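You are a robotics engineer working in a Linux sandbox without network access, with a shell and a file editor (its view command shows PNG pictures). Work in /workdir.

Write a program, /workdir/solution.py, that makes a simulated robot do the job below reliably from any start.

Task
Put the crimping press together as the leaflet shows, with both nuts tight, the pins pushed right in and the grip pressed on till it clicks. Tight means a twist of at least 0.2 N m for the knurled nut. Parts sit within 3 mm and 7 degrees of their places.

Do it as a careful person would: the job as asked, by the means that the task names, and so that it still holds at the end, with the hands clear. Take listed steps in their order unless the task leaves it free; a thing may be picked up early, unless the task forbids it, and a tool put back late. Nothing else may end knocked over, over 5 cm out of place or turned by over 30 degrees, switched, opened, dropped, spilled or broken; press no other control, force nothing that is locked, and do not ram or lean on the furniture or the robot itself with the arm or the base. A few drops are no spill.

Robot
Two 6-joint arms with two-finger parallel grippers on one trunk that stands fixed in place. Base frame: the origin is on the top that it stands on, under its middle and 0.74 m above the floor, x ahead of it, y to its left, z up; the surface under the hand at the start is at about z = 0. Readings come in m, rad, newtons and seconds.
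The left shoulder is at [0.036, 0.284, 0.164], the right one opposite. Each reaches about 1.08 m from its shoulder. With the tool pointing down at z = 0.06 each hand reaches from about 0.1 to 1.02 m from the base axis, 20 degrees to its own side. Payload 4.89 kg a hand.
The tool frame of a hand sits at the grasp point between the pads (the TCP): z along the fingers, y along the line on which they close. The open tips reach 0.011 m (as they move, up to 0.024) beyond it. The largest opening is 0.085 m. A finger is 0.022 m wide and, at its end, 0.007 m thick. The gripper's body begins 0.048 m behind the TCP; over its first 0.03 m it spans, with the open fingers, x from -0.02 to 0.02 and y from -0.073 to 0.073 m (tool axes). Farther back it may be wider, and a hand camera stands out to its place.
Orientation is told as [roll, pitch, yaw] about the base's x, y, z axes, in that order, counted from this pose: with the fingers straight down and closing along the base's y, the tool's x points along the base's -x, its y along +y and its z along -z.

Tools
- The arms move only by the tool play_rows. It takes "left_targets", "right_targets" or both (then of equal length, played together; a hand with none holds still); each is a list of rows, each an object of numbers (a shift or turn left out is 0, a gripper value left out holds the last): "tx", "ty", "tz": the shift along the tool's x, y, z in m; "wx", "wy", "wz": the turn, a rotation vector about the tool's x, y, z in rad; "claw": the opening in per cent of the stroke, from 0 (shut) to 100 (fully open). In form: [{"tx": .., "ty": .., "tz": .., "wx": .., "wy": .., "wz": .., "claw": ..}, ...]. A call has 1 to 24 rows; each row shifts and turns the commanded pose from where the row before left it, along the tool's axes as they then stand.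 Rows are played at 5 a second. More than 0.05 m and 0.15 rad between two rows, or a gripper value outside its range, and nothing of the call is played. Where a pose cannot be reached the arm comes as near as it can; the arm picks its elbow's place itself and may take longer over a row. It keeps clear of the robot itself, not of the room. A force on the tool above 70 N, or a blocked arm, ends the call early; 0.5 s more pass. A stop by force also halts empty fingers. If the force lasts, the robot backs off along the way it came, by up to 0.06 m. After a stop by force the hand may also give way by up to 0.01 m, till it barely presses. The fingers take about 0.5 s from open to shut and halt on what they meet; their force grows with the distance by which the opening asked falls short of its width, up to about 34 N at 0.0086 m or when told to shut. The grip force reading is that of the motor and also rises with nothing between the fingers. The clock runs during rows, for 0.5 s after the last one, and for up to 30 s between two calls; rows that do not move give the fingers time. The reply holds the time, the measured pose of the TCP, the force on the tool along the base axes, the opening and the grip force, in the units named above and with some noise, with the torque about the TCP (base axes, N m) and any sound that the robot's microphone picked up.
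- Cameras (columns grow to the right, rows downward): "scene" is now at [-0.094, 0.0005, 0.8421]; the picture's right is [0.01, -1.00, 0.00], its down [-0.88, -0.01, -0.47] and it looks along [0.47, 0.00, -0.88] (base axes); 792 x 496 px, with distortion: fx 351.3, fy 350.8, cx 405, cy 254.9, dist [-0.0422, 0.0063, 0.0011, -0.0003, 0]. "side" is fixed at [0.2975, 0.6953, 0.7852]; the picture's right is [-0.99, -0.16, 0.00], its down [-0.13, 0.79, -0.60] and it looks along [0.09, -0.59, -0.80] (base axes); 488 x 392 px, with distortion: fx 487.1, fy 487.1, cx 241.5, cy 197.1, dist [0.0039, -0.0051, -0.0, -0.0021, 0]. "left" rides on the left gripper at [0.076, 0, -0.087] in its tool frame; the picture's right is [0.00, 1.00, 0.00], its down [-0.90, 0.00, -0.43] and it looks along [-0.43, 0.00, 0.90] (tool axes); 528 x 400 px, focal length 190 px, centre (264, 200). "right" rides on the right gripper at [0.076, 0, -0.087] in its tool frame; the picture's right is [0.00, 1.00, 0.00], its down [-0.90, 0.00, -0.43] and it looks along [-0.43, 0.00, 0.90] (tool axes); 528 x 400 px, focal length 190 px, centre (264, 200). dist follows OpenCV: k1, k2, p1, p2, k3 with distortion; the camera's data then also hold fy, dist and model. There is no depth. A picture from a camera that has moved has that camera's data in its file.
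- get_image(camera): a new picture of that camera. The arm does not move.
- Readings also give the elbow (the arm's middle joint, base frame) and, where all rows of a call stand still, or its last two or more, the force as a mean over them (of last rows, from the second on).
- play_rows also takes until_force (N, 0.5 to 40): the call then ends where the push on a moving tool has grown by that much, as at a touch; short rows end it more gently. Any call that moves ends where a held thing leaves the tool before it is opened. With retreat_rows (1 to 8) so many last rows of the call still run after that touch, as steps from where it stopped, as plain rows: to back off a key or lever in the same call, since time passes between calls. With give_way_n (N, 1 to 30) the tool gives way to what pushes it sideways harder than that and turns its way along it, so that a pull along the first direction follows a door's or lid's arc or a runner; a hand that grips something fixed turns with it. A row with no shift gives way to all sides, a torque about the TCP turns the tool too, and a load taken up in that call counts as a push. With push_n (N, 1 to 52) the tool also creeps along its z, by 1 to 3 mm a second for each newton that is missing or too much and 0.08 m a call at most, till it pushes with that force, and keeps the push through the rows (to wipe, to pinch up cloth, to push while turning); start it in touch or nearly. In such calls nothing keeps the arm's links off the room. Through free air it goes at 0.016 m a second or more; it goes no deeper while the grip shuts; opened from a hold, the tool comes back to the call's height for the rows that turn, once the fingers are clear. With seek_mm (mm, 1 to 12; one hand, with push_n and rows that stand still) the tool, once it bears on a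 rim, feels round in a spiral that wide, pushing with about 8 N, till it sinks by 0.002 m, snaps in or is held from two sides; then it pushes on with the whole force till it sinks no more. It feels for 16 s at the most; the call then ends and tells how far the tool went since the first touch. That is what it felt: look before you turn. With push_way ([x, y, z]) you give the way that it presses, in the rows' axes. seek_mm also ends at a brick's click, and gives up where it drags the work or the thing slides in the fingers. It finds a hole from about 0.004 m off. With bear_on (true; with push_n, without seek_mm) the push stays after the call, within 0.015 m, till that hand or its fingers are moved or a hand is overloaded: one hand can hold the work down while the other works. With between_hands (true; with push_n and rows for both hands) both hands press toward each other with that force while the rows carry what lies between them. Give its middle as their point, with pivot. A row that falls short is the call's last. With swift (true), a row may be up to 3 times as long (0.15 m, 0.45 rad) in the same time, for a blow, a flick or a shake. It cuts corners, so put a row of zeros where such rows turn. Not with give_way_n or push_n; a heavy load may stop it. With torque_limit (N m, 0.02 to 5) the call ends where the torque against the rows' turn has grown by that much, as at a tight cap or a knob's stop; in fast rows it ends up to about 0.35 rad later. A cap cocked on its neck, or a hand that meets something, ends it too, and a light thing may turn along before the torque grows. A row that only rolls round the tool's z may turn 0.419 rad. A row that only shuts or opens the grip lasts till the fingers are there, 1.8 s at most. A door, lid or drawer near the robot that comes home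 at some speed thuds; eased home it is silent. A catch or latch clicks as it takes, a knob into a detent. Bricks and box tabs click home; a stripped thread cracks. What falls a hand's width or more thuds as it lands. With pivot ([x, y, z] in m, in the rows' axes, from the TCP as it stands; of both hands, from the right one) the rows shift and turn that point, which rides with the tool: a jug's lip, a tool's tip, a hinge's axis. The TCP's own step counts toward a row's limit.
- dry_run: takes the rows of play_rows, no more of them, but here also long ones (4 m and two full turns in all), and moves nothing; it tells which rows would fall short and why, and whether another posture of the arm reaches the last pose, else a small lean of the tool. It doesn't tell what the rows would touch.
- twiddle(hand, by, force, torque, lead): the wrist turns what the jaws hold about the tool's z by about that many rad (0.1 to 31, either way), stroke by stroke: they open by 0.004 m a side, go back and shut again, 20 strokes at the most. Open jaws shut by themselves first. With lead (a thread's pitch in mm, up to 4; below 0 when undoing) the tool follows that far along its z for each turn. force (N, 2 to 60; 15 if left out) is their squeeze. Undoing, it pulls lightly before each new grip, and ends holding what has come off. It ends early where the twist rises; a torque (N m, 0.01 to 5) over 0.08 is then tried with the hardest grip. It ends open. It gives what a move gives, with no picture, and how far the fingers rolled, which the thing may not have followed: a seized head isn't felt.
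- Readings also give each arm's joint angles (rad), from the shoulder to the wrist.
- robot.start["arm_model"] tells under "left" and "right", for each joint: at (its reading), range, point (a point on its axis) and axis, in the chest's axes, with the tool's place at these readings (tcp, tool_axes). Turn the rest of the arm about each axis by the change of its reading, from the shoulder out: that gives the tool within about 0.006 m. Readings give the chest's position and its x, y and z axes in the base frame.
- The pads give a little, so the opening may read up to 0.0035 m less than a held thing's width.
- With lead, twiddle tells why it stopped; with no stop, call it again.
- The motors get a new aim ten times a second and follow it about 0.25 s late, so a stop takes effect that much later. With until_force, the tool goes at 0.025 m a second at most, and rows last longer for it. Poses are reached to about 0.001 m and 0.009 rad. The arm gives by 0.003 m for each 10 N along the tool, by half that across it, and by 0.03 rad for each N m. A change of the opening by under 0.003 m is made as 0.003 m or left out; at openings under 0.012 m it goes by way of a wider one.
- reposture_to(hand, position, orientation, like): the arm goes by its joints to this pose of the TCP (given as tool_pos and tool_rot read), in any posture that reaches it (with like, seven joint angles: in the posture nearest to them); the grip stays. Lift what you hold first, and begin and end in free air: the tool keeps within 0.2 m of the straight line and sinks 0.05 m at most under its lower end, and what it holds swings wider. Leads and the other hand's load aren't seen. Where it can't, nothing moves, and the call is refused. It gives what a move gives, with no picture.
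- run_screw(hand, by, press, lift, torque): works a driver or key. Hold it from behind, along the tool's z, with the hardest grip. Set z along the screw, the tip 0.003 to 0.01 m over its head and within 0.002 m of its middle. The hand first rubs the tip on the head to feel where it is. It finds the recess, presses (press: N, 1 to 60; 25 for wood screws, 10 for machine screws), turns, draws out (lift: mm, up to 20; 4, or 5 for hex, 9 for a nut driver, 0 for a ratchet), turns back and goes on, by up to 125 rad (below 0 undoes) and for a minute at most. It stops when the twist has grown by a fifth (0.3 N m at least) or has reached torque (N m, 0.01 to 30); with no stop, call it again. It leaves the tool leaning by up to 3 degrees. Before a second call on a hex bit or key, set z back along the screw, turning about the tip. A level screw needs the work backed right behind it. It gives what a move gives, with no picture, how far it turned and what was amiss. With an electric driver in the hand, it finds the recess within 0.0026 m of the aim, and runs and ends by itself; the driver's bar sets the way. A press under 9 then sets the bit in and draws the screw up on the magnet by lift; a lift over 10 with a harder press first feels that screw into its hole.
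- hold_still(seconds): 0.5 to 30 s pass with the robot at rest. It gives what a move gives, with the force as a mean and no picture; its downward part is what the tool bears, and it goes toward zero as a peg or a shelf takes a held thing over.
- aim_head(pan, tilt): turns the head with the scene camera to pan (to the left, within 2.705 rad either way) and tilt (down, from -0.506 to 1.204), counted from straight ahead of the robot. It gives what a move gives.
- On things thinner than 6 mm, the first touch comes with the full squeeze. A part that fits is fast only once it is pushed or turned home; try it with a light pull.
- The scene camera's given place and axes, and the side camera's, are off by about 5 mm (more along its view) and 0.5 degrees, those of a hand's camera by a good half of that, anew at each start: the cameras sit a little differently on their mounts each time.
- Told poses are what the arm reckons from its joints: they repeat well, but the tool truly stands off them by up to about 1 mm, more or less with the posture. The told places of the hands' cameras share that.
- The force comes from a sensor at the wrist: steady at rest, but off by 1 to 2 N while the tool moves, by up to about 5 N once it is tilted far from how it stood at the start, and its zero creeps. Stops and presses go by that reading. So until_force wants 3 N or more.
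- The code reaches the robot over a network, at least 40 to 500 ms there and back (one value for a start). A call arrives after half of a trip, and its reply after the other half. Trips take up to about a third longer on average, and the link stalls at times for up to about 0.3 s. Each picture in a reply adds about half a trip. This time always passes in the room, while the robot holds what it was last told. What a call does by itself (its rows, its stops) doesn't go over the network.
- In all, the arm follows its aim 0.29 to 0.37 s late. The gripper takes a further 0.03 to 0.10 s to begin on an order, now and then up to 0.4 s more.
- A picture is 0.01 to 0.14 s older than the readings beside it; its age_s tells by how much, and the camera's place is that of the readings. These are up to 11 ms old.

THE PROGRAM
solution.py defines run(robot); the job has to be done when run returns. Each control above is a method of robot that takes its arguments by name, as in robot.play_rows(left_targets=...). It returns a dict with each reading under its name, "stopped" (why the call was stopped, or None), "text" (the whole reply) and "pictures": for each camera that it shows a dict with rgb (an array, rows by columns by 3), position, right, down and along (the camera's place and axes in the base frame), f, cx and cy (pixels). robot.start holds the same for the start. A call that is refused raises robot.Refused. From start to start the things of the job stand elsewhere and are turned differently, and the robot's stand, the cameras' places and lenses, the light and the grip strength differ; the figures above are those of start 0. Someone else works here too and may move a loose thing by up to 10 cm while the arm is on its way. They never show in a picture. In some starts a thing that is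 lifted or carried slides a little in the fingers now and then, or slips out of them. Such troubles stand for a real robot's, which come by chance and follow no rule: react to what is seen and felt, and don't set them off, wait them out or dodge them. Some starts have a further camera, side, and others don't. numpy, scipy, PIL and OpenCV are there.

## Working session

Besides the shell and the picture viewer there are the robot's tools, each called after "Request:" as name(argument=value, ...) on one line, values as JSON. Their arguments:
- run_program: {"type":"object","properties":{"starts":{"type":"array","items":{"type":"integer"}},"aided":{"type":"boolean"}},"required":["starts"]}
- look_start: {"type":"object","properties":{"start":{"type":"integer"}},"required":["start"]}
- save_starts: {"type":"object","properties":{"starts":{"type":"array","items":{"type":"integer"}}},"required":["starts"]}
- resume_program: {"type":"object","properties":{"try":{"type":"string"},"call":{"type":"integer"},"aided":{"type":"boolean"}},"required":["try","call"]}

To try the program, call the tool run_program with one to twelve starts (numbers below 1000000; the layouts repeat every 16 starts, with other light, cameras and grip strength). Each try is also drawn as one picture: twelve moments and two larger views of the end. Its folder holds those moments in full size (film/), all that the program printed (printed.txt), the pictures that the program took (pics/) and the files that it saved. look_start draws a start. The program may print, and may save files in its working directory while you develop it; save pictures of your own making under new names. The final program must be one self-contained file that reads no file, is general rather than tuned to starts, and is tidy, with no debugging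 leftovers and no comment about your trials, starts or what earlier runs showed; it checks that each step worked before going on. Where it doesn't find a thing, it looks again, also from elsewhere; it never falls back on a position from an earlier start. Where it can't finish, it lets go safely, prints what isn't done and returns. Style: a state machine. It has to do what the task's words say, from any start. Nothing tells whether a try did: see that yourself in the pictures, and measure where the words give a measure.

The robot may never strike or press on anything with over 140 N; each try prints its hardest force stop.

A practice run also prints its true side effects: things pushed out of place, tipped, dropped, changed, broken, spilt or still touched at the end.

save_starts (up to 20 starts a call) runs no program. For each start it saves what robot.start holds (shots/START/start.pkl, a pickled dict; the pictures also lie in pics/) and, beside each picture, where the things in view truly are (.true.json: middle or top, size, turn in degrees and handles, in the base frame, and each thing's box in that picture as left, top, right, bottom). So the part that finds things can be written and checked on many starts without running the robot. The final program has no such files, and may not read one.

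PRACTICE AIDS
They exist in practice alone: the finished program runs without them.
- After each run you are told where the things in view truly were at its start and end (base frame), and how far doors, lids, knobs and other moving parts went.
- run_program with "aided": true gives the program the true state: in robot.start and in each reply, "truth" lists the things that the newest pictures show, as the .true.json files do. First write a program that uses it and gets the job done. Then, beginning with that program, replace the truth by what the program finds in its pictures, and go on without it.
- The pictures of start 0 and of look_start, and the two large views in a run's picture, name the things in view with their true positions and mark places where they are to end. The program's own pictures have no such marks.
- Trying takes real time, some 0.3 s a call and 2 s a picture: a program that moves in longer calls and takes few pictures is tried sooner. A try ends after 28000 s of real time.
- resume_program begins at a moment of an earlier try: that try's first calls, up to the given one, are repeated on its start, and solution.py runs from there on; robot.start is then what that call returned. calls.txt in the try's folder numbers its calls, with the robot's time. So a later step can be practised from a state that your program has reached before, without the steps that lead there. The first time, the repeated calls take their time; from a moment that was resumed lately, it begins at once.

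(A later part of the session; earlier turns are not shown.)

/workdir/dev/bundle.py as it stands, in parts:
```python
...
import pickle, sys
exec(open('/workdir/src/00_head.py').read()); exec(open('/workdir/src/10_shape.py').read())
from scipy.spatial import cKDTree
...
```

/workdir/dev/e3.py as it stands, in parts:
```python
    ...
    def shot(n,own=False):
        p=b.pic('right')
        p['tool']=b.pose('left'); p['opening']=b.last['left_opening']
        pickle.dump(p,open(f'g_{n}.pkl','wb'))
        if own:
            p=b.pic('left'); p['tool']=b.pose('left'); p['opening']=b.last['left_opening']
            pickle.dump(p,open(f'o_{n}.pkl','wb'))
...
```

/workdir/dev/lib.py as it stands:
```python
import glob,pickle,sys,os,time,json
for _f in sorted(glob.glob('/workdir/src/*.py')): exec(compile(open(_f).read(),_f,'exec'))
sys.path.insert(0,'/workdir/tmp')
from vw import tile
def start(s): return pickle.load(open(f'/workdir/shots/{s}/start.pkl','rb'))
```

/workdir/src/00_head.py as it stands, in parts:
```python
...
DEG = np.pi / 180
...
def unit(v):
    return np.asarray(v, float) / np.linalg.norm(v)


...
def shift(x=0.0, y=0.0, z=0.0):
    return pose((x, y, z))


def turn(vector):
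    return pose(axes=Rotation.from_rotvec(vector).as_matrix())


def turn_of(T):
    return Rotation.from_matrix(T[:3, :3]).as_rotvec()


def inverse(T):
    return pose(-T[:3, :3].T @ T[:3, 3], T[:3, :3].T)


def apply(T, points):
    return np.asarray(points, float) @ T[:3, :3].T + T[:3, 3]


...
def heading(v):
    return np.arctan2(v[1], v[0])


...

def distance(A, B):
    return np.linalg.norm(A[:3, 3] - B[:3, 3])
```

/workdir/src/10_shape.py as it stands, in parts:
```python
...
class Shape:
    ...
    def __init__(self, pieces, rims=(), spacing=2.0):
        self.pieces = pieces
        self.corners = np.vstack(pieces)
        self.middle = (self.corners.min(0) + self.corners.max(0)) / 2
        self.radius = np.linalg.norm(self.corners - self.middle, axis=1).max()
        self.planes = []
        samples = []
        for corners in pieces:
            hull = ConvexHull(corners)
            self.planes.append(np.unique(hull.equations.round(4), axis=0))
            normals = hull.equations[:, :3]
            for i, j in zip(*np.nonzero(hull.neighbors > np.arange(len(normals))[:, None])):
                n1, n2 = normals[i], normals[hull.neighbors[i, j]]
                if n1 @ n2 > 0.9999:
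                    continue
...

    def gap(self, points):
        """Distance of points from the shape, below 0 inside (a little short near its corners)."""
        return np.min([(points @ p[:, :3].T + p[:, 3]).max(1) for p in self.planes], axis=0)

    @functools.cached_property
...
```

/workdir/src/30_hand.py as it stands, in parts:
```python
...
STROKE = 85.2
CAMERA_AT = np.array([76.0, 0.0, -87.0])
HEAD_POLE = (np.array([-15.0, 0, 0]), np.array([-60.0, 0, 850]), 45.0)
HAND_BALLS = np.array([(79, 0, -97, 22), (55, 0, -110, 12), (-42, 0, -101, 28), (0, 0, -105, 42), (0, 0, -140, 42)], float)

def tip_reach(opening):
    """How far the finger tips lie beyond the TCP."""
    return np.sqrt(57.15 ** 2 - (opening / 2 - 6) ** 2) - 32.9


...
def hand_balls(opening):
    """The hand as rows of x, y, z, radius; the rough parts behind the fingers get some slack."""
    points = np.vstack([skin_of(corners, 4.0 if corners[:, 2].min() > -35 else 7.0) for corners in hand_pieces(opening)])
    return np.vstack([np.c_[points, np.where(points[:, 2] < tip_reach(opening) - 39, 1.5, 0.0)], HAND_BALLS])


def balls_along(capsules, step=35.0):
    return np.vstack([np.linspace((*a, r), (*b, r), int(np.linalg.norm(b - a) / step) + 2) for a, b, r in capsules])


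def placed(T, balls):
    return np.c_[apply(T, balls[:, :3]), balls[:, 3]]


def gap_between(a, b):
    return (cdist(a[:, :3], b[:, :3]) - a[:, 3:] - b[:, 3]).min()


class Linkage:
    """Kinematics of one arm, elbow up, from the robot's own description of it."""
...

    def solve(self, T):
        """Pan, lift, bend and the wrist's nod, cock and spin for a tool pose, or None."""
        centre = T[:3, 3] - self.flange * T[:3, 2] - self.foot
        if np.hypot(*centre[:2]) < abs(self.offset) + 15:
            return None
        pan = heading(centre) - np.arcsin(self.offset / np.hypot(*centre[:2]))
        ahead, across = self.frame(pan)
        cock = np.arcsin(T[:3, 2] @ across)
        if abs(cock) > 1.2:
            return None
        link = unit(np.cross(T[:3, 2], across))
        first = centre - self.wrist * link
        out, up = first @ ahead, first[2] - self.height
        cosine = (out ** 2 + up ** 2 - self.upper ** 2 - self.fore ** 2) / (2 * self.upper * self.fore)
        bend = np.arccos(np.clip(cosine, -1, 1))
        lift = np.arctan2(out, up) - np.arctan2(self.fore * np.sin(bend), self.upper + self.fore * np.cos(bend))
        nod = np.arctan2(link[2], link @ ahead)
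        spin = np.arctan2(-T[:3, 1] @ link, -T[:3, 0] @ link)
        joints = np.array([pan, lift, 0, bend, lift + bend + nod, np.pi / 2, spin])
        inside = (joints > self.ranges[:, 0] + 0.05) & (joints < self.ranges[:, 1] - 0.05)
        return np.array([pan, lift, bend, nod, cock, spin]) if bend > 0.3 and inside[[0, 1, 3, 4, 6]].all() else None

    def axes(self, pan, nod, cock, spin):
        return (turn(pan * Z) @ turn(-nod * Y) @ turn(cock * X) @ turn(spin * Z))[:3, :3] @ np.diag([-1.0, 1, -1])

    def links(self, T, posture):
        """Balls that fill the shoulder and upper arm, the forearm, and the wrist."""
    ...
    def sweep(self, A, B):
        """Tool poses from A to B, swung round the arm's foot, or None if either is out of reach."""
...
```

```bash
cd /workdir && python3 - <<'E'
import re
p='src/00_head.py'; s=open(p).read()
s=s.replace('''def distance(A, B):
    return np.linalg.norm(A[:3, 3] - B[:3, 3])
''','''def distance(A, B):
    return np.linalg.norm(A[:3, 3] - B[:3, 3])


def twist(A, B):
    """The angle between two poses."""
    return np.arccos(np.clip(((A[:3, :3] * B[:3, :3]).sum() - 1) / 2, -1, 1))


def line(A, B, step=46.0):
    """Evenly spaced poses after A, up to B."""
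    count = int(max(distance(A, B) / step, twist(A, B) / min(0.14, step / 130))) + 1
    way, spin = B[:3, 3] - A[:3, 3], turn_of(inverse(A) @ B)
    return [pose(way * share) @ A @ turn(spin * share) for share in np.arange(1, count + 1) / count]


def hanging(yaw=0.0, pitch=0.0, roll=0.0):
    """The tool's orientation, counted from fingers straight down with the camera toward the robot."""
    return turn(yaw * Z) @ turn(pitch * Y) @ turn(roll * X) @ np.diag([-1.0, 1, -1, 1])


class Trouble(Exception):
    """A step did not go as planned."""
''')
s=s.replace('''def turn(vector):
    return pose(axes=Rotation.from_rotvec(vector).as_matrix())
''','''def turn(vector):
    return pose(axes=cv2.Rodrigues(np.asarray(vector, float))[0])
''')
s=s.replace('''    return pose((x, y, z))''','''    return pose((x, y, z))''')
open(p,'w').write(s)
p='src/10_shape.py'; s=open(p).read()
s=s.replace('''        self.planes = []
''','''        self.bounds = np.array([(corners.min(0), corners.max(0)) for corners in pieces])
        self.planes = []
''')
s=s.replace('''    def gap(self, points):
        """Distance of points from the shape, below 0 inside (a little short near its corners)."""
        return np.min([(points @ p[:, :3].T + p[:, 3]).max(1) for p in self.planes], axis=0)
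''','''    def gap(self, points, radii, least):
        """The smaller of least and the distance to the nearest ball (a little short near corners)."""
        low, high = points.min(0) - radii.max(), points.max(0) + radii.max()
        for (a, b), planes in zip(self.bounds, self.planes):
            if np.maximum(a - high, low - b).max() < least:
                boxed = np.linalg.norm(np.maximum(np.maximum(a - points, points - b), 0), axis=1) - radii
                near = boxed < max(least, 0.01)
                if near.any():
                    faced = (points[near] @ planes[:, :3].T + planes[:, 3]).max(1) - radii[near]
                    least = min(least, np.where(boxed[near] > 0, np.maximum(faced, boxed[near]), faced).min())
        return least
''')
open(p,'w').write(s)
E
cat > src/40_world.py <<'E'


# ---------------------------------------------------------------- what stands where

class Thing:
    """One part, with its pose as last seen."""

    def __init__(self, kind, T):
        self.kind, self.shape, self.pose = kind, kind.shape, T
        self.fitted = False

    @property
    def centre(self):
        return apply(self.pose, self.shape.middle)


class World:
    """The press frame, and the parts that are in no hand."""

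    def __init__(self, frame):
        self.frame = frame
        self.things = []

    def bodies(self, skip=()):
        fixtures = [(shape, self.frame) for shape in (BASE, BOARD, HOLDERS, ROOM, TABLE) if shape not in skip]
        return fixtures + [(t.shape, t.pose) for t in self.things if t not in skip]

    def gap(self, balls, skip=(), least=30.0):
        """How near the balls come to anything, up to least."""
        middle = balls[:, :3].mean(0)
        reach = (np.linalg.norm(balls[:, :3] - middle, axis=1) + balls[:, 3]).max()
        for shape, T in self.bodies(skip):
            if np.linalg.norm(apply(T, shape.middle) - middle) < shape.radius + reach + least:
                least = shape.gap((balls[:, :3] - T[:3, 3]) @ T[:3, :3], balls[:, 3], least)
        return least
E
cat > src/60_arm.py <<'E'


# ---------------------------------------------------------------- arms

class Rig:
    """The robot, with its newest readings."""

    def __init__(self, robot):
        self.robot, self.reading = robot, robot.start
        self.world = None
        self.arms = [Arm(self, side) for side in ('left', 'right')]
        self.arms[0].other, self.arms[1].other = self.arms[::-1]

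    def call(self, name, **arguments):
        try:
            reply = getattr(self.robot, name)(**arguments)
        except self.robot.Refused as refusal:
            raise Trouble(f'{name} was refused: {refusal}')
        if 'left_tool_pos' in reply:
            self.reading = reply
        return reply


class Arm:
    """One arm with its hand and camera."""

    SELF_MARGIN = 10.0

    def __init__(self, rig, side):
        self.rig, self.side, self.other = rig, side, None
        self.linkage = Linkage(rig.reading['arm_model'][side], 1000 * np.array(rig.reading['chest position']))
        self.aim = self.pose
        self.mount = np.eye(4)
        self.held, self.held_at = None, None

    def read(self, name):
        return np.array(self.rig.reading[f'{self.side}_{name}'], float)

    @property
    def pose(self):
        return pose(1000 * self.read('tool_pos')) @ hanging(*self.read('tool_rot')[::-1])

    @property
    def opening(self):
        return 1000 * float(self.read('opening'))

    # ------------------------------------------------------------ playing rows

    def rows(self, poses):
        steps = [inverse(A) @ B for A, B in zip([self.aim] + poses, poses)]
        return [dict(zip(('tx', 'ty', 'tz', 'wx', 'wy', 'wz'), np.r_[S[:3, 3] / 1000, turn_of(S)].round(6).tolist()))
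                for S in steps]

    def play(self, poses, opening=None, **options):
        """One call of rows through the poses; gives the reply."""
        rows = self.rows(poses)
        if opening is not None:
            rows[0]['claw'] = float(np.clip(100 * opening / STROKE, 0, 100))
        reply = self.rig.call('play_rows', **{f'{self.side}_targets': rows}, **options)
        self.aim = self.pose if reply['stopped'] else poses[-1]
        return reply

    def follow(self, poses, opening=None, rest=0):
        """Go through the poses in free air."""
        poses = poses + poses[-1:] * rest
        for k in range(0, len(poses), 24):
            stopped = self.play(poses[k:k + 24], None if k else opening)['stopped']
            if stopped or distance(self.pose, self.aim) > 5 or twist(self.pose, self.aim) > 0.04:
                self.settle()
                raise Trouble(f'the {self.side} hand did not get through: {stopped or "out of reach"}')

    def settle(self):
        self.play([self.aim])
        self.aim = self.pose

    def move(self, goal, step=46.0, **more):
        self.follow(line(self.aim, goal, step), **more)

    def can_reach(self, poses):
        keep = np.unique(np.linspace(0, len(poses) - 1, 24).round().astype(int))
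        reply = self.rig.call('dry_run', **{f'{self.side}_targets': self.rows([poses[k] for k in keep])})
        return 'fall short' not in reply['text']

    # ------------------------------------------------------------ keeping clear

    def body(self, T=None):
        """Balls that fill the arm's root, its forearm, and its wrist and hand; None if T is out of reach."""
        posture = self.linkage.solve(self.pose if T is None else T, strict=T is not None)
        T = self.pose if T is None else T
        if posture is None:
            return None
        root, fore, wrist = self.linkage.links(T, posture)
        return root, fore, np.vstack([wrist, placed(T, ROUGH_HAND)])

    def neighbours(self):
        return np.vstack([balls_along([HEAD_POLE]), *(self.other.body() or ())])

    def arm_gaps(self, T, neighbours):
        """Clearance of the arm from the room, and of arm and hand from the robot itself."""
        body = self.body(T)
        if body is None:
            return -99.0, -99.0
        root, fore, end = body
        own = min(gap_between(end, root), gap_between(np.vstack([fore, end]), neighbours),
                  gap_between(end[-len(ROUGH_HAND):], fore))
        return self.rig.world.gap(np.vstack([fore, end[:-len(ROUGH_HAND)]])), own

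    def hand_gap(self, T, opening, skip=(), least=30.0):
        balls = hand_balls(round(opening))
        if self.held:
            skin = apply(self.held_at, self.held.shape.skin[::2])
            balls = np.vstack([balls, np.c_[skin, np.zeros(len(skin))]])
        return self.rig.world.gap(placed(T, balls), skip, least)

    def is_clear(self, start, poses, opening, margin, ends):
        """Whether a way keeps its margin; near each of the ends, (pose, gap), it may keep less."""
        neighbours = self.neighbours()

        def spare(T):
            need = min([margin] + [gap - 0.7 + 0.1 * max(distance(T, end) - 30, 0) for end, gap in ends])
            return self.hand_gap(T, opening, least=margin + 45) - need

        for A, B in zip([start] + poses, poses):
            room, own = self.arm_gaps(B, neighbours)
            left = spare(B)
            if left < 0 or room < 10 or own < self.SELF_MARGIN:
                return False
            if left < distance(A, B) + 130 * twist(A, B) and min(map(spare, line(A, B, max(left, 10)))) < 0:
                return False
        return True

    def route(self, start, goal, opening, margin=14.0):
        """The lowest clear way from start to goal, with a pause at each corner, or None."""
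        ends = [(T, self.hand_gap(T, opening)) for T in (start, goal)]
        low = min(start[2, 3], goal[2, 3])
        ways = [[shift(z=max(height - T[2, 3], 0)) @ T for T in (start, goal)] for height in np.arange(low, 420, 35)]
        for height, out in itertools.product((260, 360), (380, 500)):
            backs = [T @ shift(z=-50) for T in (start, goal)]
            bearing = unit((start[:3, 3] + goal[:3, 3] - 2 * self.linkage.foot) * (1, 1, 0))
            hub = pose(self.linkage.foot + out * bearing + height * Z) @ hanging(heading(bearing))
            ways += [[hub], [backs[0], hub, backs[1]]]
        for corners in ways:
            stops, poses = [start] + corners + [goal], []
            for A, B in zip(stops, stops[1:]):
                if distance(A, B) + 100 * twist(A, B) < 0.01:
                    continue
                leg = line(A, B) if twist(A, B) < 0.2 and distance(A, B) < 250 else self.linkage.sweep(A, B)
                if leg is None or not self.is_clear(A, leg, opening, margin, ends):
                    break
                poses += poses[-1:] + leg
            else:
                return poses or [goal]
        return None

    def travel(self, goal, opening=None, rest=0):
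        """Go to a pose by a clear way, and set the opening of an empty hand on the way."""
        poses = self.route(self.aim, goal, max(self.opening, opening or 0))
        if poses is None:
            raise Trouble(f'no clear way for the {self.side} hand')
        self.follow(poses, opening, rest)

    def park(self):
        foot = self.linkage.foot
        place = pose((foot[0] + 400, foot[1] * 0.92, 340)) @ hanging()
        if distance(self.aim, place) > 20:
            self.travel(place)
E
python3 - <<'E'
p='/workdir/src/30_hand.py'; s=open(p).read()
s=s.replace('''def tip_reach''','''ROUGH_HAND = np.vstack([HAND_BALLS, [(0, y, z, r) for s in SIDES for y, z, r in ((s * 35, -65, 35), (s * 45, -10, 22))]])


def tip_reach''').replace("float)\n\n\nROUGH","float)\nROUGH")
s=s.replace("def solve(self, T):","def solve(self, T, strict=True):")
s=s.replace('''        return np.array([pan, lift, bend, nod, cock, spin]) if bend > 0.3 and inside[[0, 1, 3, 4, 6]].all() else None''','''        if strict and not (bend > 0.3 and inside[[0, 1, 3, 4, 6]].all()):
            return None
        return np.array([pan, lift, bend, nod, cock, spin])''')
s=s.replace("(turn(pan * Z) @ turn(-nod * Y) @ turn(cock * X) @ turn(spin * Z))[:3, :3] @ np.diag([-1.0, 1, -1])","(turn(pan * Z) @ turn(-nod * Y) @ turn(cock * X) @ hanging(spin))[:3, :3]")
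open(p,'w').write(s)
E
cat > src/50_picture.py <<'E'


# ---------------------------------------------------------------- pictures

def find_base_in_scene(shot):
    """The press frame, to about a centimetre, from the green of the base in the head camera's picture."""
    xs, ys = np.arange(0, 800, 2.0), np.arange(-600, 600, 2.0)
    grid = np.stack(np.meshgrid(xs, ys, [BASE_TOP], indexing='ij'), -1).reshape(-1, 3)
    local = (grid - 1000 * shot['position']) @ np.stack([shot['right'], shot['down'], shot['along']], 1)
    lens = np.array([[shot['f'], 0, shot['cx']], [0, shot.get('fy', shot['f']), shot['cy']], [0, 0, 1]])
    pixels = cv2.projectPoints(local, np.zeros(3), np.zeros(3), lens, shot.get('dist'))[0]
    top = cv2.remap(shot['rgb'], pixels.reshape(len(xs), len(ys), 2).astype(np.float32), None, cv2.INTER_LINEAR)
    r, g, b = np.moveaxis(np.log(top + 6.0), 2, 0)
    green = np.clip(np.minimum((g - r - 0.25) / 0.2, (g - b) / 0.08), 0, 1).astype(np.float32)
    best = None
    for yaw in np.arange(-45, 46, 3) * DEG:
        x, y, _ = np.moveaxis(apply(turn(-yaw * Z), np.stack(np.mgrid[-140:141:2, -140:141:2, :1], -1)[:, :, 0]), 2, 0)
        outside = np.maximum(abs(x + 12) - 54, abs(y) - 100)
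        score = cv2.filter2D(green, -1, np.select([outside < 0, outside < 14], [1.0, -0.7]), borderType=cv2.BORDER_CONSTANT)
        i, j = np.unravel_index(score.argmax(), score.shape)
        if best is None or score[i, j] > best[0]:
            best = score[i, j], shift(xs[i], ys[j]) @ turn(yaw * Z)
    return best[1] if best[0] > 1500 else None
E
cat > tmp/t1.py <<'E'
exec(open('dev/lib.py').read())
class R:
    Refused=RuntimeError
    def __init__(s,i): s.start=start(i)
for i in range(16):
    t=time.time(); r=R(i); F=find_base_in_scene(r.start['pictures']['scene']); t1=time.time()-t
    rig=Rig(r); rig.world=World(F); out=[]
    for arm,s in zip(rig.arms,SIDES):
        A=arm.aim
        for x,y,p in [(80,290,0),(80,90,0),(-20,90,20),(-20,290,20)]:
            G=F@shift(x,s*y,290)@hanging(0,p*DEG)@pose(-CAMERA_AT)
            w=arm.route(A,G,85); out.append((w and len(w),np.round(arm.arm_gaps(G,arm.neighbours())).tolist())); A=G
    print(i,F[:2,3],round(heading(F[:3,0])/DEG),round(t1,1),round(time.time()-t,1),out)
E
python3 tmp/t1.py
```

```text
0 [312.  34.] 0 3.5 3.9 [(5, [30.0, 109.0]), (5, [30.0, 109.0]), (4, [30.0, 118.0]), (5, [30.0, 107.0]), (3, [30.0, 109.0]), (5, [30.0, 109.0]), (4, [30.0, 121.0]), (5, [30.0, 111.0])]
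1 [322. -66.] 0 2.9 3.2 [(4, [30.0, 109.0]), (5, [30.0, 90.0]), (4, [30.0, 121.0]), (5, [30.0, 113.0]), (5, [30.0, 109.0]), (5, [30.0, 109.0]), (4, [30.0, 116.0]), (5, [30.0, 105.0])]
2 [320. -68.] 0 1.8 2.1 [(3, [30.0, 109.0]), (5, [30.0, 106.0]), (4, [30.0, 121.0]), (5, [30.0, 113.0]), (4, [30.0, 109.0]), (5, [30.0, 109.0]), (4, [30.0, 116.0]), (5, [30.0, 104.0])]
3 [322. -62.] 0 1.7 2.1 [(3, [30.0, 109.0]), (5, [30.0, 109.0]), (4, [30.0, 121.0]), (5, [30.0, 113.0]), (5, [30.0, 109.0]), (5, [30.0, 109.0]), (4, [30.0, 117.0]), (5, [30.0, 105.0])]
4 [276. -66.] 0 1.8 2.2 [(3, [30.0, 109.0]), (5, [30.0, 75.0]), (4, [30.0, 119.0]), (5, [30.0, 113.0]), (7, [30.0, 109.0]), (5, [30.0, 109.0]), (4, [30.0, 117.0]), (5, [30.0, 104.0])]
5 [316.  34.] 0 2.4 2.7 [(4, [30.0, 109.0]), (5, [30.0, 99.0]), (4, [30.0, 118.0]), (5, [30.0, 107.0]), (5, [30.0, 109.0]), (5, [30.0, 109.0]), (4, [30.0, 120.0]), (5, [30.0, 111.0])]
6 [336. -70.] 0 2.1 2.5 [(4, [30.0, 109.0]), (5, [30.0, 109.0]), (4, [30.0, 121.0]), (5, [30.0, 113.0]), (4, [30.0, 109.0]), (5, [30.0, 109.0]), (4, [30.0, 116.0]), (5, [30.0, 105.0])]
7 [330. -70.] 0 1.6 2.0 [(3, [30.0, 109.0]), (5, [30.0, 109.0]), (4, [30.0, 121.0]), (5, [30.0, 113.0]), (4, [30.0, 109.0]), (5, [30.0, 109.0]), (4, [30.0, 116.0]), (5, [30.0, 104.0])]
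8 [334. -58.] 0 1.8 2.2 [(4, [30.0, 109.0]), (5, [30.0, 109.0]), (4, [30.0, 121.0]), (5, [30.0, 112.0]), (4, [30.0, 109.0]), (5, [30.0, 109.0]), (4, [30.0, 117.0]), (5, [30.0, 105.0])]
9 [318. -16.] 0 1.5 1.8 [(4, [30.0, 109.0]), (5, [30.0, 109.0]), (4, [30.0, 120.0]), (5, [30.0, 110.0]), (5, [30.0, 109.0]), (5, [30.0, 109.0]), (4, [30.0, 119.0]), (5, [30.0, 108.0])]
10 [ 330. -120.] 0 2.1 2.4 [(4, [30.0, 109.0]), (5, [30.0, 109.0]), (4, [30.0, 123.0]), (5, [30.0, 116.0]), (3, [30.0, 109.0]), (5, [30.0, 109.0]), (4, [30.0, 114.0]), (5, [30.0, 101.0])]
11 [324. -56.] 0 1.8 2.2 [(4, [30.0, 109.0]), (5, [30.0, 109.0]), (4, [30.0, 121.0]), (5, [30.0, 112.0]), (5, [30.0, 109.0]), (5, [30.0, 109.0]), (4, [30.0, 117.0]), (5, [30.0, 105.0])]
12 [314. -56.] 0 1.6 1.9 [(4, [30.0, 109.0]), (5, [30.0, 109.0]), (4, [30.0, 121.0]), (5, [30.0, 112.0]), (5, [30.0, 109.0]), (5, [30.0, 109.0]), (4, [30.0, 117.0]), (5, [30.0, 105.0])]
13 [326. -68.] 0 2.7 3.1 [(6, [30.0, 109.0]), (5, [30.0, 109.0]), (4, [30.0, 121.0]), (5, [30.0, 113.0]), (5, [30.0, 109.0]), (5, [30.0, 109.0]), (4, [30.0, 116.0]), (5, [30.0, 104.0])]
14 [320.  40.] 0 2.2 2.6 [(3, [30.0, 109.0]), (5, [30.0, 109.0]), (4, [30.0, 118.0]), (5, [30.0, 106.0]), (4, [30.0, 109.0]), (5, [30.0, 109.0]), (4, [30.0, 121.0]), (5, [30.0, 111.0])]
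15 [322.  34.] 0 2.0 2.3 [(3, [30.0, 109.0]), (5, [30.0, 109.0]), (4, [30.0, 118.0]), (5, [30.0, 107.0]), (5, [30.0, 109.0]), (5, [30.0, 109.0]), (4, [30.0, 120.0]), (5, [30.0, 111.0])]
```

```bash
cd /workdir && cat > dev/build.sh <<'E'
#!/bin/bash
# build.sh [extra dev file]: concatenate src (and an experiment that overrides run) into solution.py
cd /workdir
cat src/*.py $1 > solution.py
python3 -c "import ast;ast.parse(open('solution.py').read())" && wc -l solution.py
E
chmod +x dev/build.sh
cat > dev/e5.py <<'E'

import pickle,time
def run(robot):
    t0=time.time()
    rig=Rig(robot); F=find_base_in_scene(robot.start['pictures']['scene']); rig.world=World(F)
    out=[]
    def snap(arm,name):
        r=rig.call('get_image',camera=arm.side); arm.aim=arm.pose
        out.append(dict(name=name,side=arm.side,shot=r['pictures'][arm.side],tool=arm.pose,opening=arm.opening))
    for arm,s in zip(rig.arms,SIDES):
        arm.other.park()
        for x,y,z,w,p in [(80,290,290,0,0),(-20,290,290,0,20),(-20,90,290,0,20),(80,90,290,0,0),(-10,70,270,-90,0),(-90,0,220,0,-10)]:
            G=F@shift(x,s*y,z)@hanging(s*w*DEG,p*DEG)@pose(-CAMERA_AT)
            try:
                arm.travel(G,rest=2); snap(arm,f'{x}_{y}')
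            except Trouble as e: print(arm.side,x,y,e)
    pickle.dump(dict(frame=F,views=out),open('survey.pkl','wb'))
    print('clock',rig.reading['clock'],'real',time.time()-t0)
E
dev/build.sh dev/e5.py
```

```text
677 solution.py
```

Request:
run_program(starts=[0,1,3,4])

```text
start 0: the program ran to its end; ended at 40 s after 26 calls; force stops 0; side effects: none; picture: runs/005_start0/film.png
truly, at the start (base frame, m): anvil die middle [0.225, 0.086, 0.02], turned 84.0 degrees; die pin middle [0.463, 0.215, 0.057], turned -90.0 degrees; spring seat middle [0.222, 0.377, 0.015], turned -91.0 degrees; return spring middle [0.279, -0.133, 0.029], turned -119.0 degrees; guide bush middle [0.392, -0.013, 0.019], turned 88.0 degrees; spring seat middle [0.243, 0.325, 0.015], turned -141.0 degrees; return spring middle [0.329, 0.178, 0.029], turned -148.0 degrees; guide bush middle [0.438, 0.164, 0.019], turned -158.0 degrees; ram plate middle [0.392, 0.407, 0.017], turned -6.0 degrees; crimping punch middle [0.537, 0.283, 0.007], turned -117.0 degrees; thrust cap middle [0.224, -0.278, 0.025], turned -80.0 degrees; press head middle [0.472, 0.008, 0.029], turned -93.0 degrees; cam lever middle [0.435, -0.197, 0.047], turned -90.0 degrees; pivot pin middle [0.35, -0.14, 0.025], turned -90.0 degrees; knurled nut middle [0.2, -0.133, 0.01], turned -70.0 degrees; knurled nut middle [0.317, -0.19, 0.017], turned -26.0 degrees
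truly, at the end (base frame, m): anvil die middle [0.225, 0.086, 0.02], turned 84.0 degrees; die pin middle [0.463, 0.215, 0.057], turned -90.0 degrees; spring seat middle [0.222, 0.377, 0.015], turned -91.0 degrees; return spring middle [0.279, -0.133, 0.029], turned -119.0 degrees; guide bush middle [0.392, -0.013, 0.019], turned 88.0 degrees; spring seat middle [0.243, 0.325, 0.015], turned -141.0 degrees; return spring middle [0.329, 0.178, 0.029], turned -148.0 degrees; guide bush middle [0.438, 0.164, 0.019], turned -158.0 degrees; ram plate middle [0.392, 0.407, 0.017], turned -6.0 degrees; crimping punch middle [0.537, 0.283, 0.007], turned -117.0 degrees; thrust cap middle [0.224, -0.278, 0.025], turned -80.0 degrees; press head middle [0.472, 0.008, 0.029], turned -93.0 degrees; cam lever middle [0.435, -0.197, 0.047], turned -90.0 degrees; pivot pin middle [0.35, -0.14, 0.025], turned -90.0 degrees; knurled nut middle [0.2, -0.133, 0.01], turned -70.0 degrees; knurled nut middle [0.317, -0.19, 0.017], turned -26.0 degrees
clock 39.9 real 53.47273349761963

start 1: the program ran to its end; ended at 45 s after 26 calls; force stops 0; side effects: none; picture: runs/005_start1/film.png
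truly, at the start (base frame, m): anvil die middle [0.211, 0.154, 0.02], turned -65.0 degrees; die pin middle [0.463, 0.115, 0.057], turned -90.0 degrees; spring seat middle [0.314, 0.106, 0.015], turned -71.0 degrees; return spring middle [0.447, 0.264, 0.029], turned 167.0 degrees; guide bush middle [0.424, 0.125, 0.019], turned 151.0 degrees; spring seat middle [0.274, 0.151, 0.015], turned 67.0 degrees; return spring middle [0.325, 0.157, 0.029], turned -90.0 degrees; guide bush middle [0.449, 0.071, 0.019], turned 48.0 degrees; ram plate middle [0.256, 0.299, 0.017], turned 153.0 degrees; crimping punch middle [0.428, 0.176, 0.034], turned -176.0 degrees; thrust cap middle [0.213, -0.417, 0.025], turned 155.0 degrees; press head middle [0.395, -0.056, 0.029], turned 92.0 degrees; cam lever middle [0.435, -0.297, 0.047], turned -90.0 degrees; pivot pin middle [0.35, -0.24, 0.025], turned -90.0 degrees; knurled nut middle [0.199, -0.205, 0.009], turned -30.0 degrees; knurled nut middle [0.255, -0.28, 0.017], turned -90.0 degrees
truly, at the end (base frame, m): anvil die middle [0.211, 0.154, 0.02], turned -65.0 degrees; die pin middle [0.463, 0.115, 0.057], turned -90.0 degrees; spring seat middle [0.314, 0.106, 0.015], turned -71.0 degrees; return spring middle [0.447, 0.264, 0.029], turned 167.0 degrees; guide bush middle [0.424, 0.125, 0.019], turned 151.0 degrees; spring seat middle [0.274, 0.151, 0.015], turned 67.0 degrees; return spring middle [0.325, 0.157, 0.029], turned -90.0 degrees; guide bush middle [0.449, 0.071, 0.019], turned 48.0 degrees; ram plate middle [0.256, 0.299, 0.017], turned 153.0 degrees; crimping punch middle [0.428, 0.176, 0.034], turned -176.0 degrees; thrust cap middle [0.213, -0.417, 0.025], turned 155.0 degrees; press head middle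 [0.395, -0.056, 0.029], turned 92.0 degrees; cam lever middle [0.435, -0.297, 0.047], turned -90.0 degrees; pivot pin middle [0.35, -0.24, 0.025], turned -90.0 degrees; knurled nut middle [0.199, -0.205, 0.009], turned -30.0 degrees; knurled nut middle [0.255, -0.28, 0.017], turned -90.0 degrees
clock 44.1 real 61.03357434272766

start 3: the program ran to its end; ended at 41 s after 26 calls; force stops 0; side effects: none; picture: runs/005_start3/film.png
truly, at the start (base frame, m): anvil die middle [0.22, 0.08, 0.02], turned 57.0 degrees; die pin middle [0.463, 0.115, 0.057], turned -90.0 degrees; spring seat middle [0.279, 0.079, 0.015], turned 138.0 degrees; return spring middle [0.512, 0.247, 0.02], turned 101.0 degrees; guide bush middle [0.429, 0.081, 0.019], turned -69.0 degrees; spring seat middle [0.214, 0.252, 0.015], turned -122.0 degrees; return spring middle [0.23, -0.037, 0.029], turned -46.0 degrees; guide bush middle [0.393, -0.074, 0.019], turned -122.0 degrees; ram plate middle [0.348, 0.321, 0.016], turned -23.0 degrees; crimping punch middle [0.324, 0.184, 0.034], turned 134.0 degrees; thrust cap middle [0.285, -0.342, 0.025], turned 146.0 degrees; press head middle [0.482, -0.166, 0.029], turned 89.0 degrees; cam lever middle [0.435, -0.296, 0.047], turned -90.0 degrees; pivot pin middle [0.35, -0.24, 0.025], turned -90.0 degrees; knurled nut middle [0.23, -0.104, 0.017], turned -102.0 degrees; knurled nut middle [0.249, -0.267, 0.017], turned -100.0 degrees
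truly, at the end (base frame, m): anvil die middle [0.22, 0.08, 0.02], turned 57.0 degrees; die pin middle [0.463, 0.115, 0.057], turned -90.0 degrees; spring seat middle [0.279, 0.079, 0.015], turned 138.0 degrees; return spring middle [0.512, 0.247, 0.02], turned 101.0 degrees; guide bush middle [0.429, 0.081, 0.019], turned -69.0 degrees; spring seat middle [0.214, 0.252, 0.015], turned -122.0 degrees; return spring middle [0.23, -0.037, 0.029], turned -46.0 degrees; guide bush middle [0.393, -0.074, 0.019], turned -122.0 degrees; ram plate middle [0.348, 0.321, 0.016], turned -23.0 degrees; crimping punch middle [0.324, 0.184, 0.034], turned 134.0 degrees; thrust cap middle [0.285, -0.342, 0.025], turned 146.0 degrees; press head middle [0.482, -0.166, 0.029], turned 89.0 degrees; cam lever middle [0.435, -0.296, 0.047], turned -90.0 degrees; pivot pin middle [0.35, -0.24, 0.025], turned -90.0 degrees; knurled nut middle [0.23, -0.104, 0.017], turned -102.0 degrees; knurled nut middle [0.249, -0.267, 0.017], turned -100.0 degrees
clock 40.5 real 58.12615513801575

start 4: the program ran to its end; ended at 45 s after 26 calls; force stops 0; side effects: none; picture: runs/005_start4/film.png
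truly, at the start (base frame, m): anvil die middle [0.202, 0.155, 0.02], turned 71.0 degrees; die pin middle [0.413, 0.115, 0.057], turned -90.0 degrees; spring seat middle [0.449, 0.206, 0.015], turned 158.0 degrees; return spring middle [0.484, 0.262, 0.011], turned 87.0 degrees; guide bush middle [0.351, -0.123, 0.019], turned 146.0 degrees; spring seat middle [0.389, 0.248, 0.015], turned 18.0 degrees; return spring middle [0.186, 0.253, 0.029], turned 0.0 degrees; guide bush middle [0.409, 0.081, 0.019], turned 66.0 degrees; ram plate middle [0.31, 0.339, 0.015], turned 109.0 degrees; crimping punch middle [0.263, 0.102, 0.034], turned 58.0 degrees; thrust cap middle [0.261, -0.418, 0.025], turned -103.0 degrees; press head middle [0.4, -0.065, 0.029], turned -90.0 degrees; cam lever middle [0.385, -0.297, 0.047], turned -90.0 degrees; pivot pin middle [0.3, -0.24, 0.025], turned -90.0 degrees; knurled nut middle [0.238, -0.216, 0.017], turned -176.0 degrees; knurled nut middle [0.205, -0.28, 0.017], turned -90.0 degrees
truly, at the end (base frame, m): anvil die middle [0.202, 0.155, 0.02], turned 71.0 degrees; die pin middle [0.413, 0.115, 0.057], turned -90.0 degrees; spring seat middle [0.449, 0.206, 0.015], turned 158.0 degrees; return spring middle [0.484, 0.262, 0.011], turned 87.0 degrees; guide bush middle [0.351, -0.123, 0.019], turned 146.0 degrees; spring seat middle [0.389, 0.248, 0.015], turned 18.0 degrees; return spring middle [0.186, 0.253, 0.029], turned 0.0 degrees; guide bush middle [0.409, 0.081, 0.019], turned 66.0 degrees; ram plate middle [0.31, 0.339, 0.015], turned 109.0 degrees; crimping punch middle [0.263, 0.102, 0.034], turned 58.0 degrees; thrust cap middle [0.261, -0.418, 0.025], turned -103.0 degrees; press head middle [0.4, -0.065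, 0.029], turned -90.0 degrees; cam lever middle [0.385, -0.297, 0.047], turned -90.0 degrees; pivot pin middle [0.3, -0.24, 0.025], turned -90.0 degrees; knurled nut middle [0.238, -0.216, 0.017], turned -176.0 degrees; knurled nut middle [0.205, -0.28, 0.017], turned -90.0 degrees
clock 44.7 real 60.09143900871277
```

```bash
cd /workdir; ls runs
```

```text
002_start0
003_start2
004_start2
005_start0
005_start1
005_start3
005_start4
```

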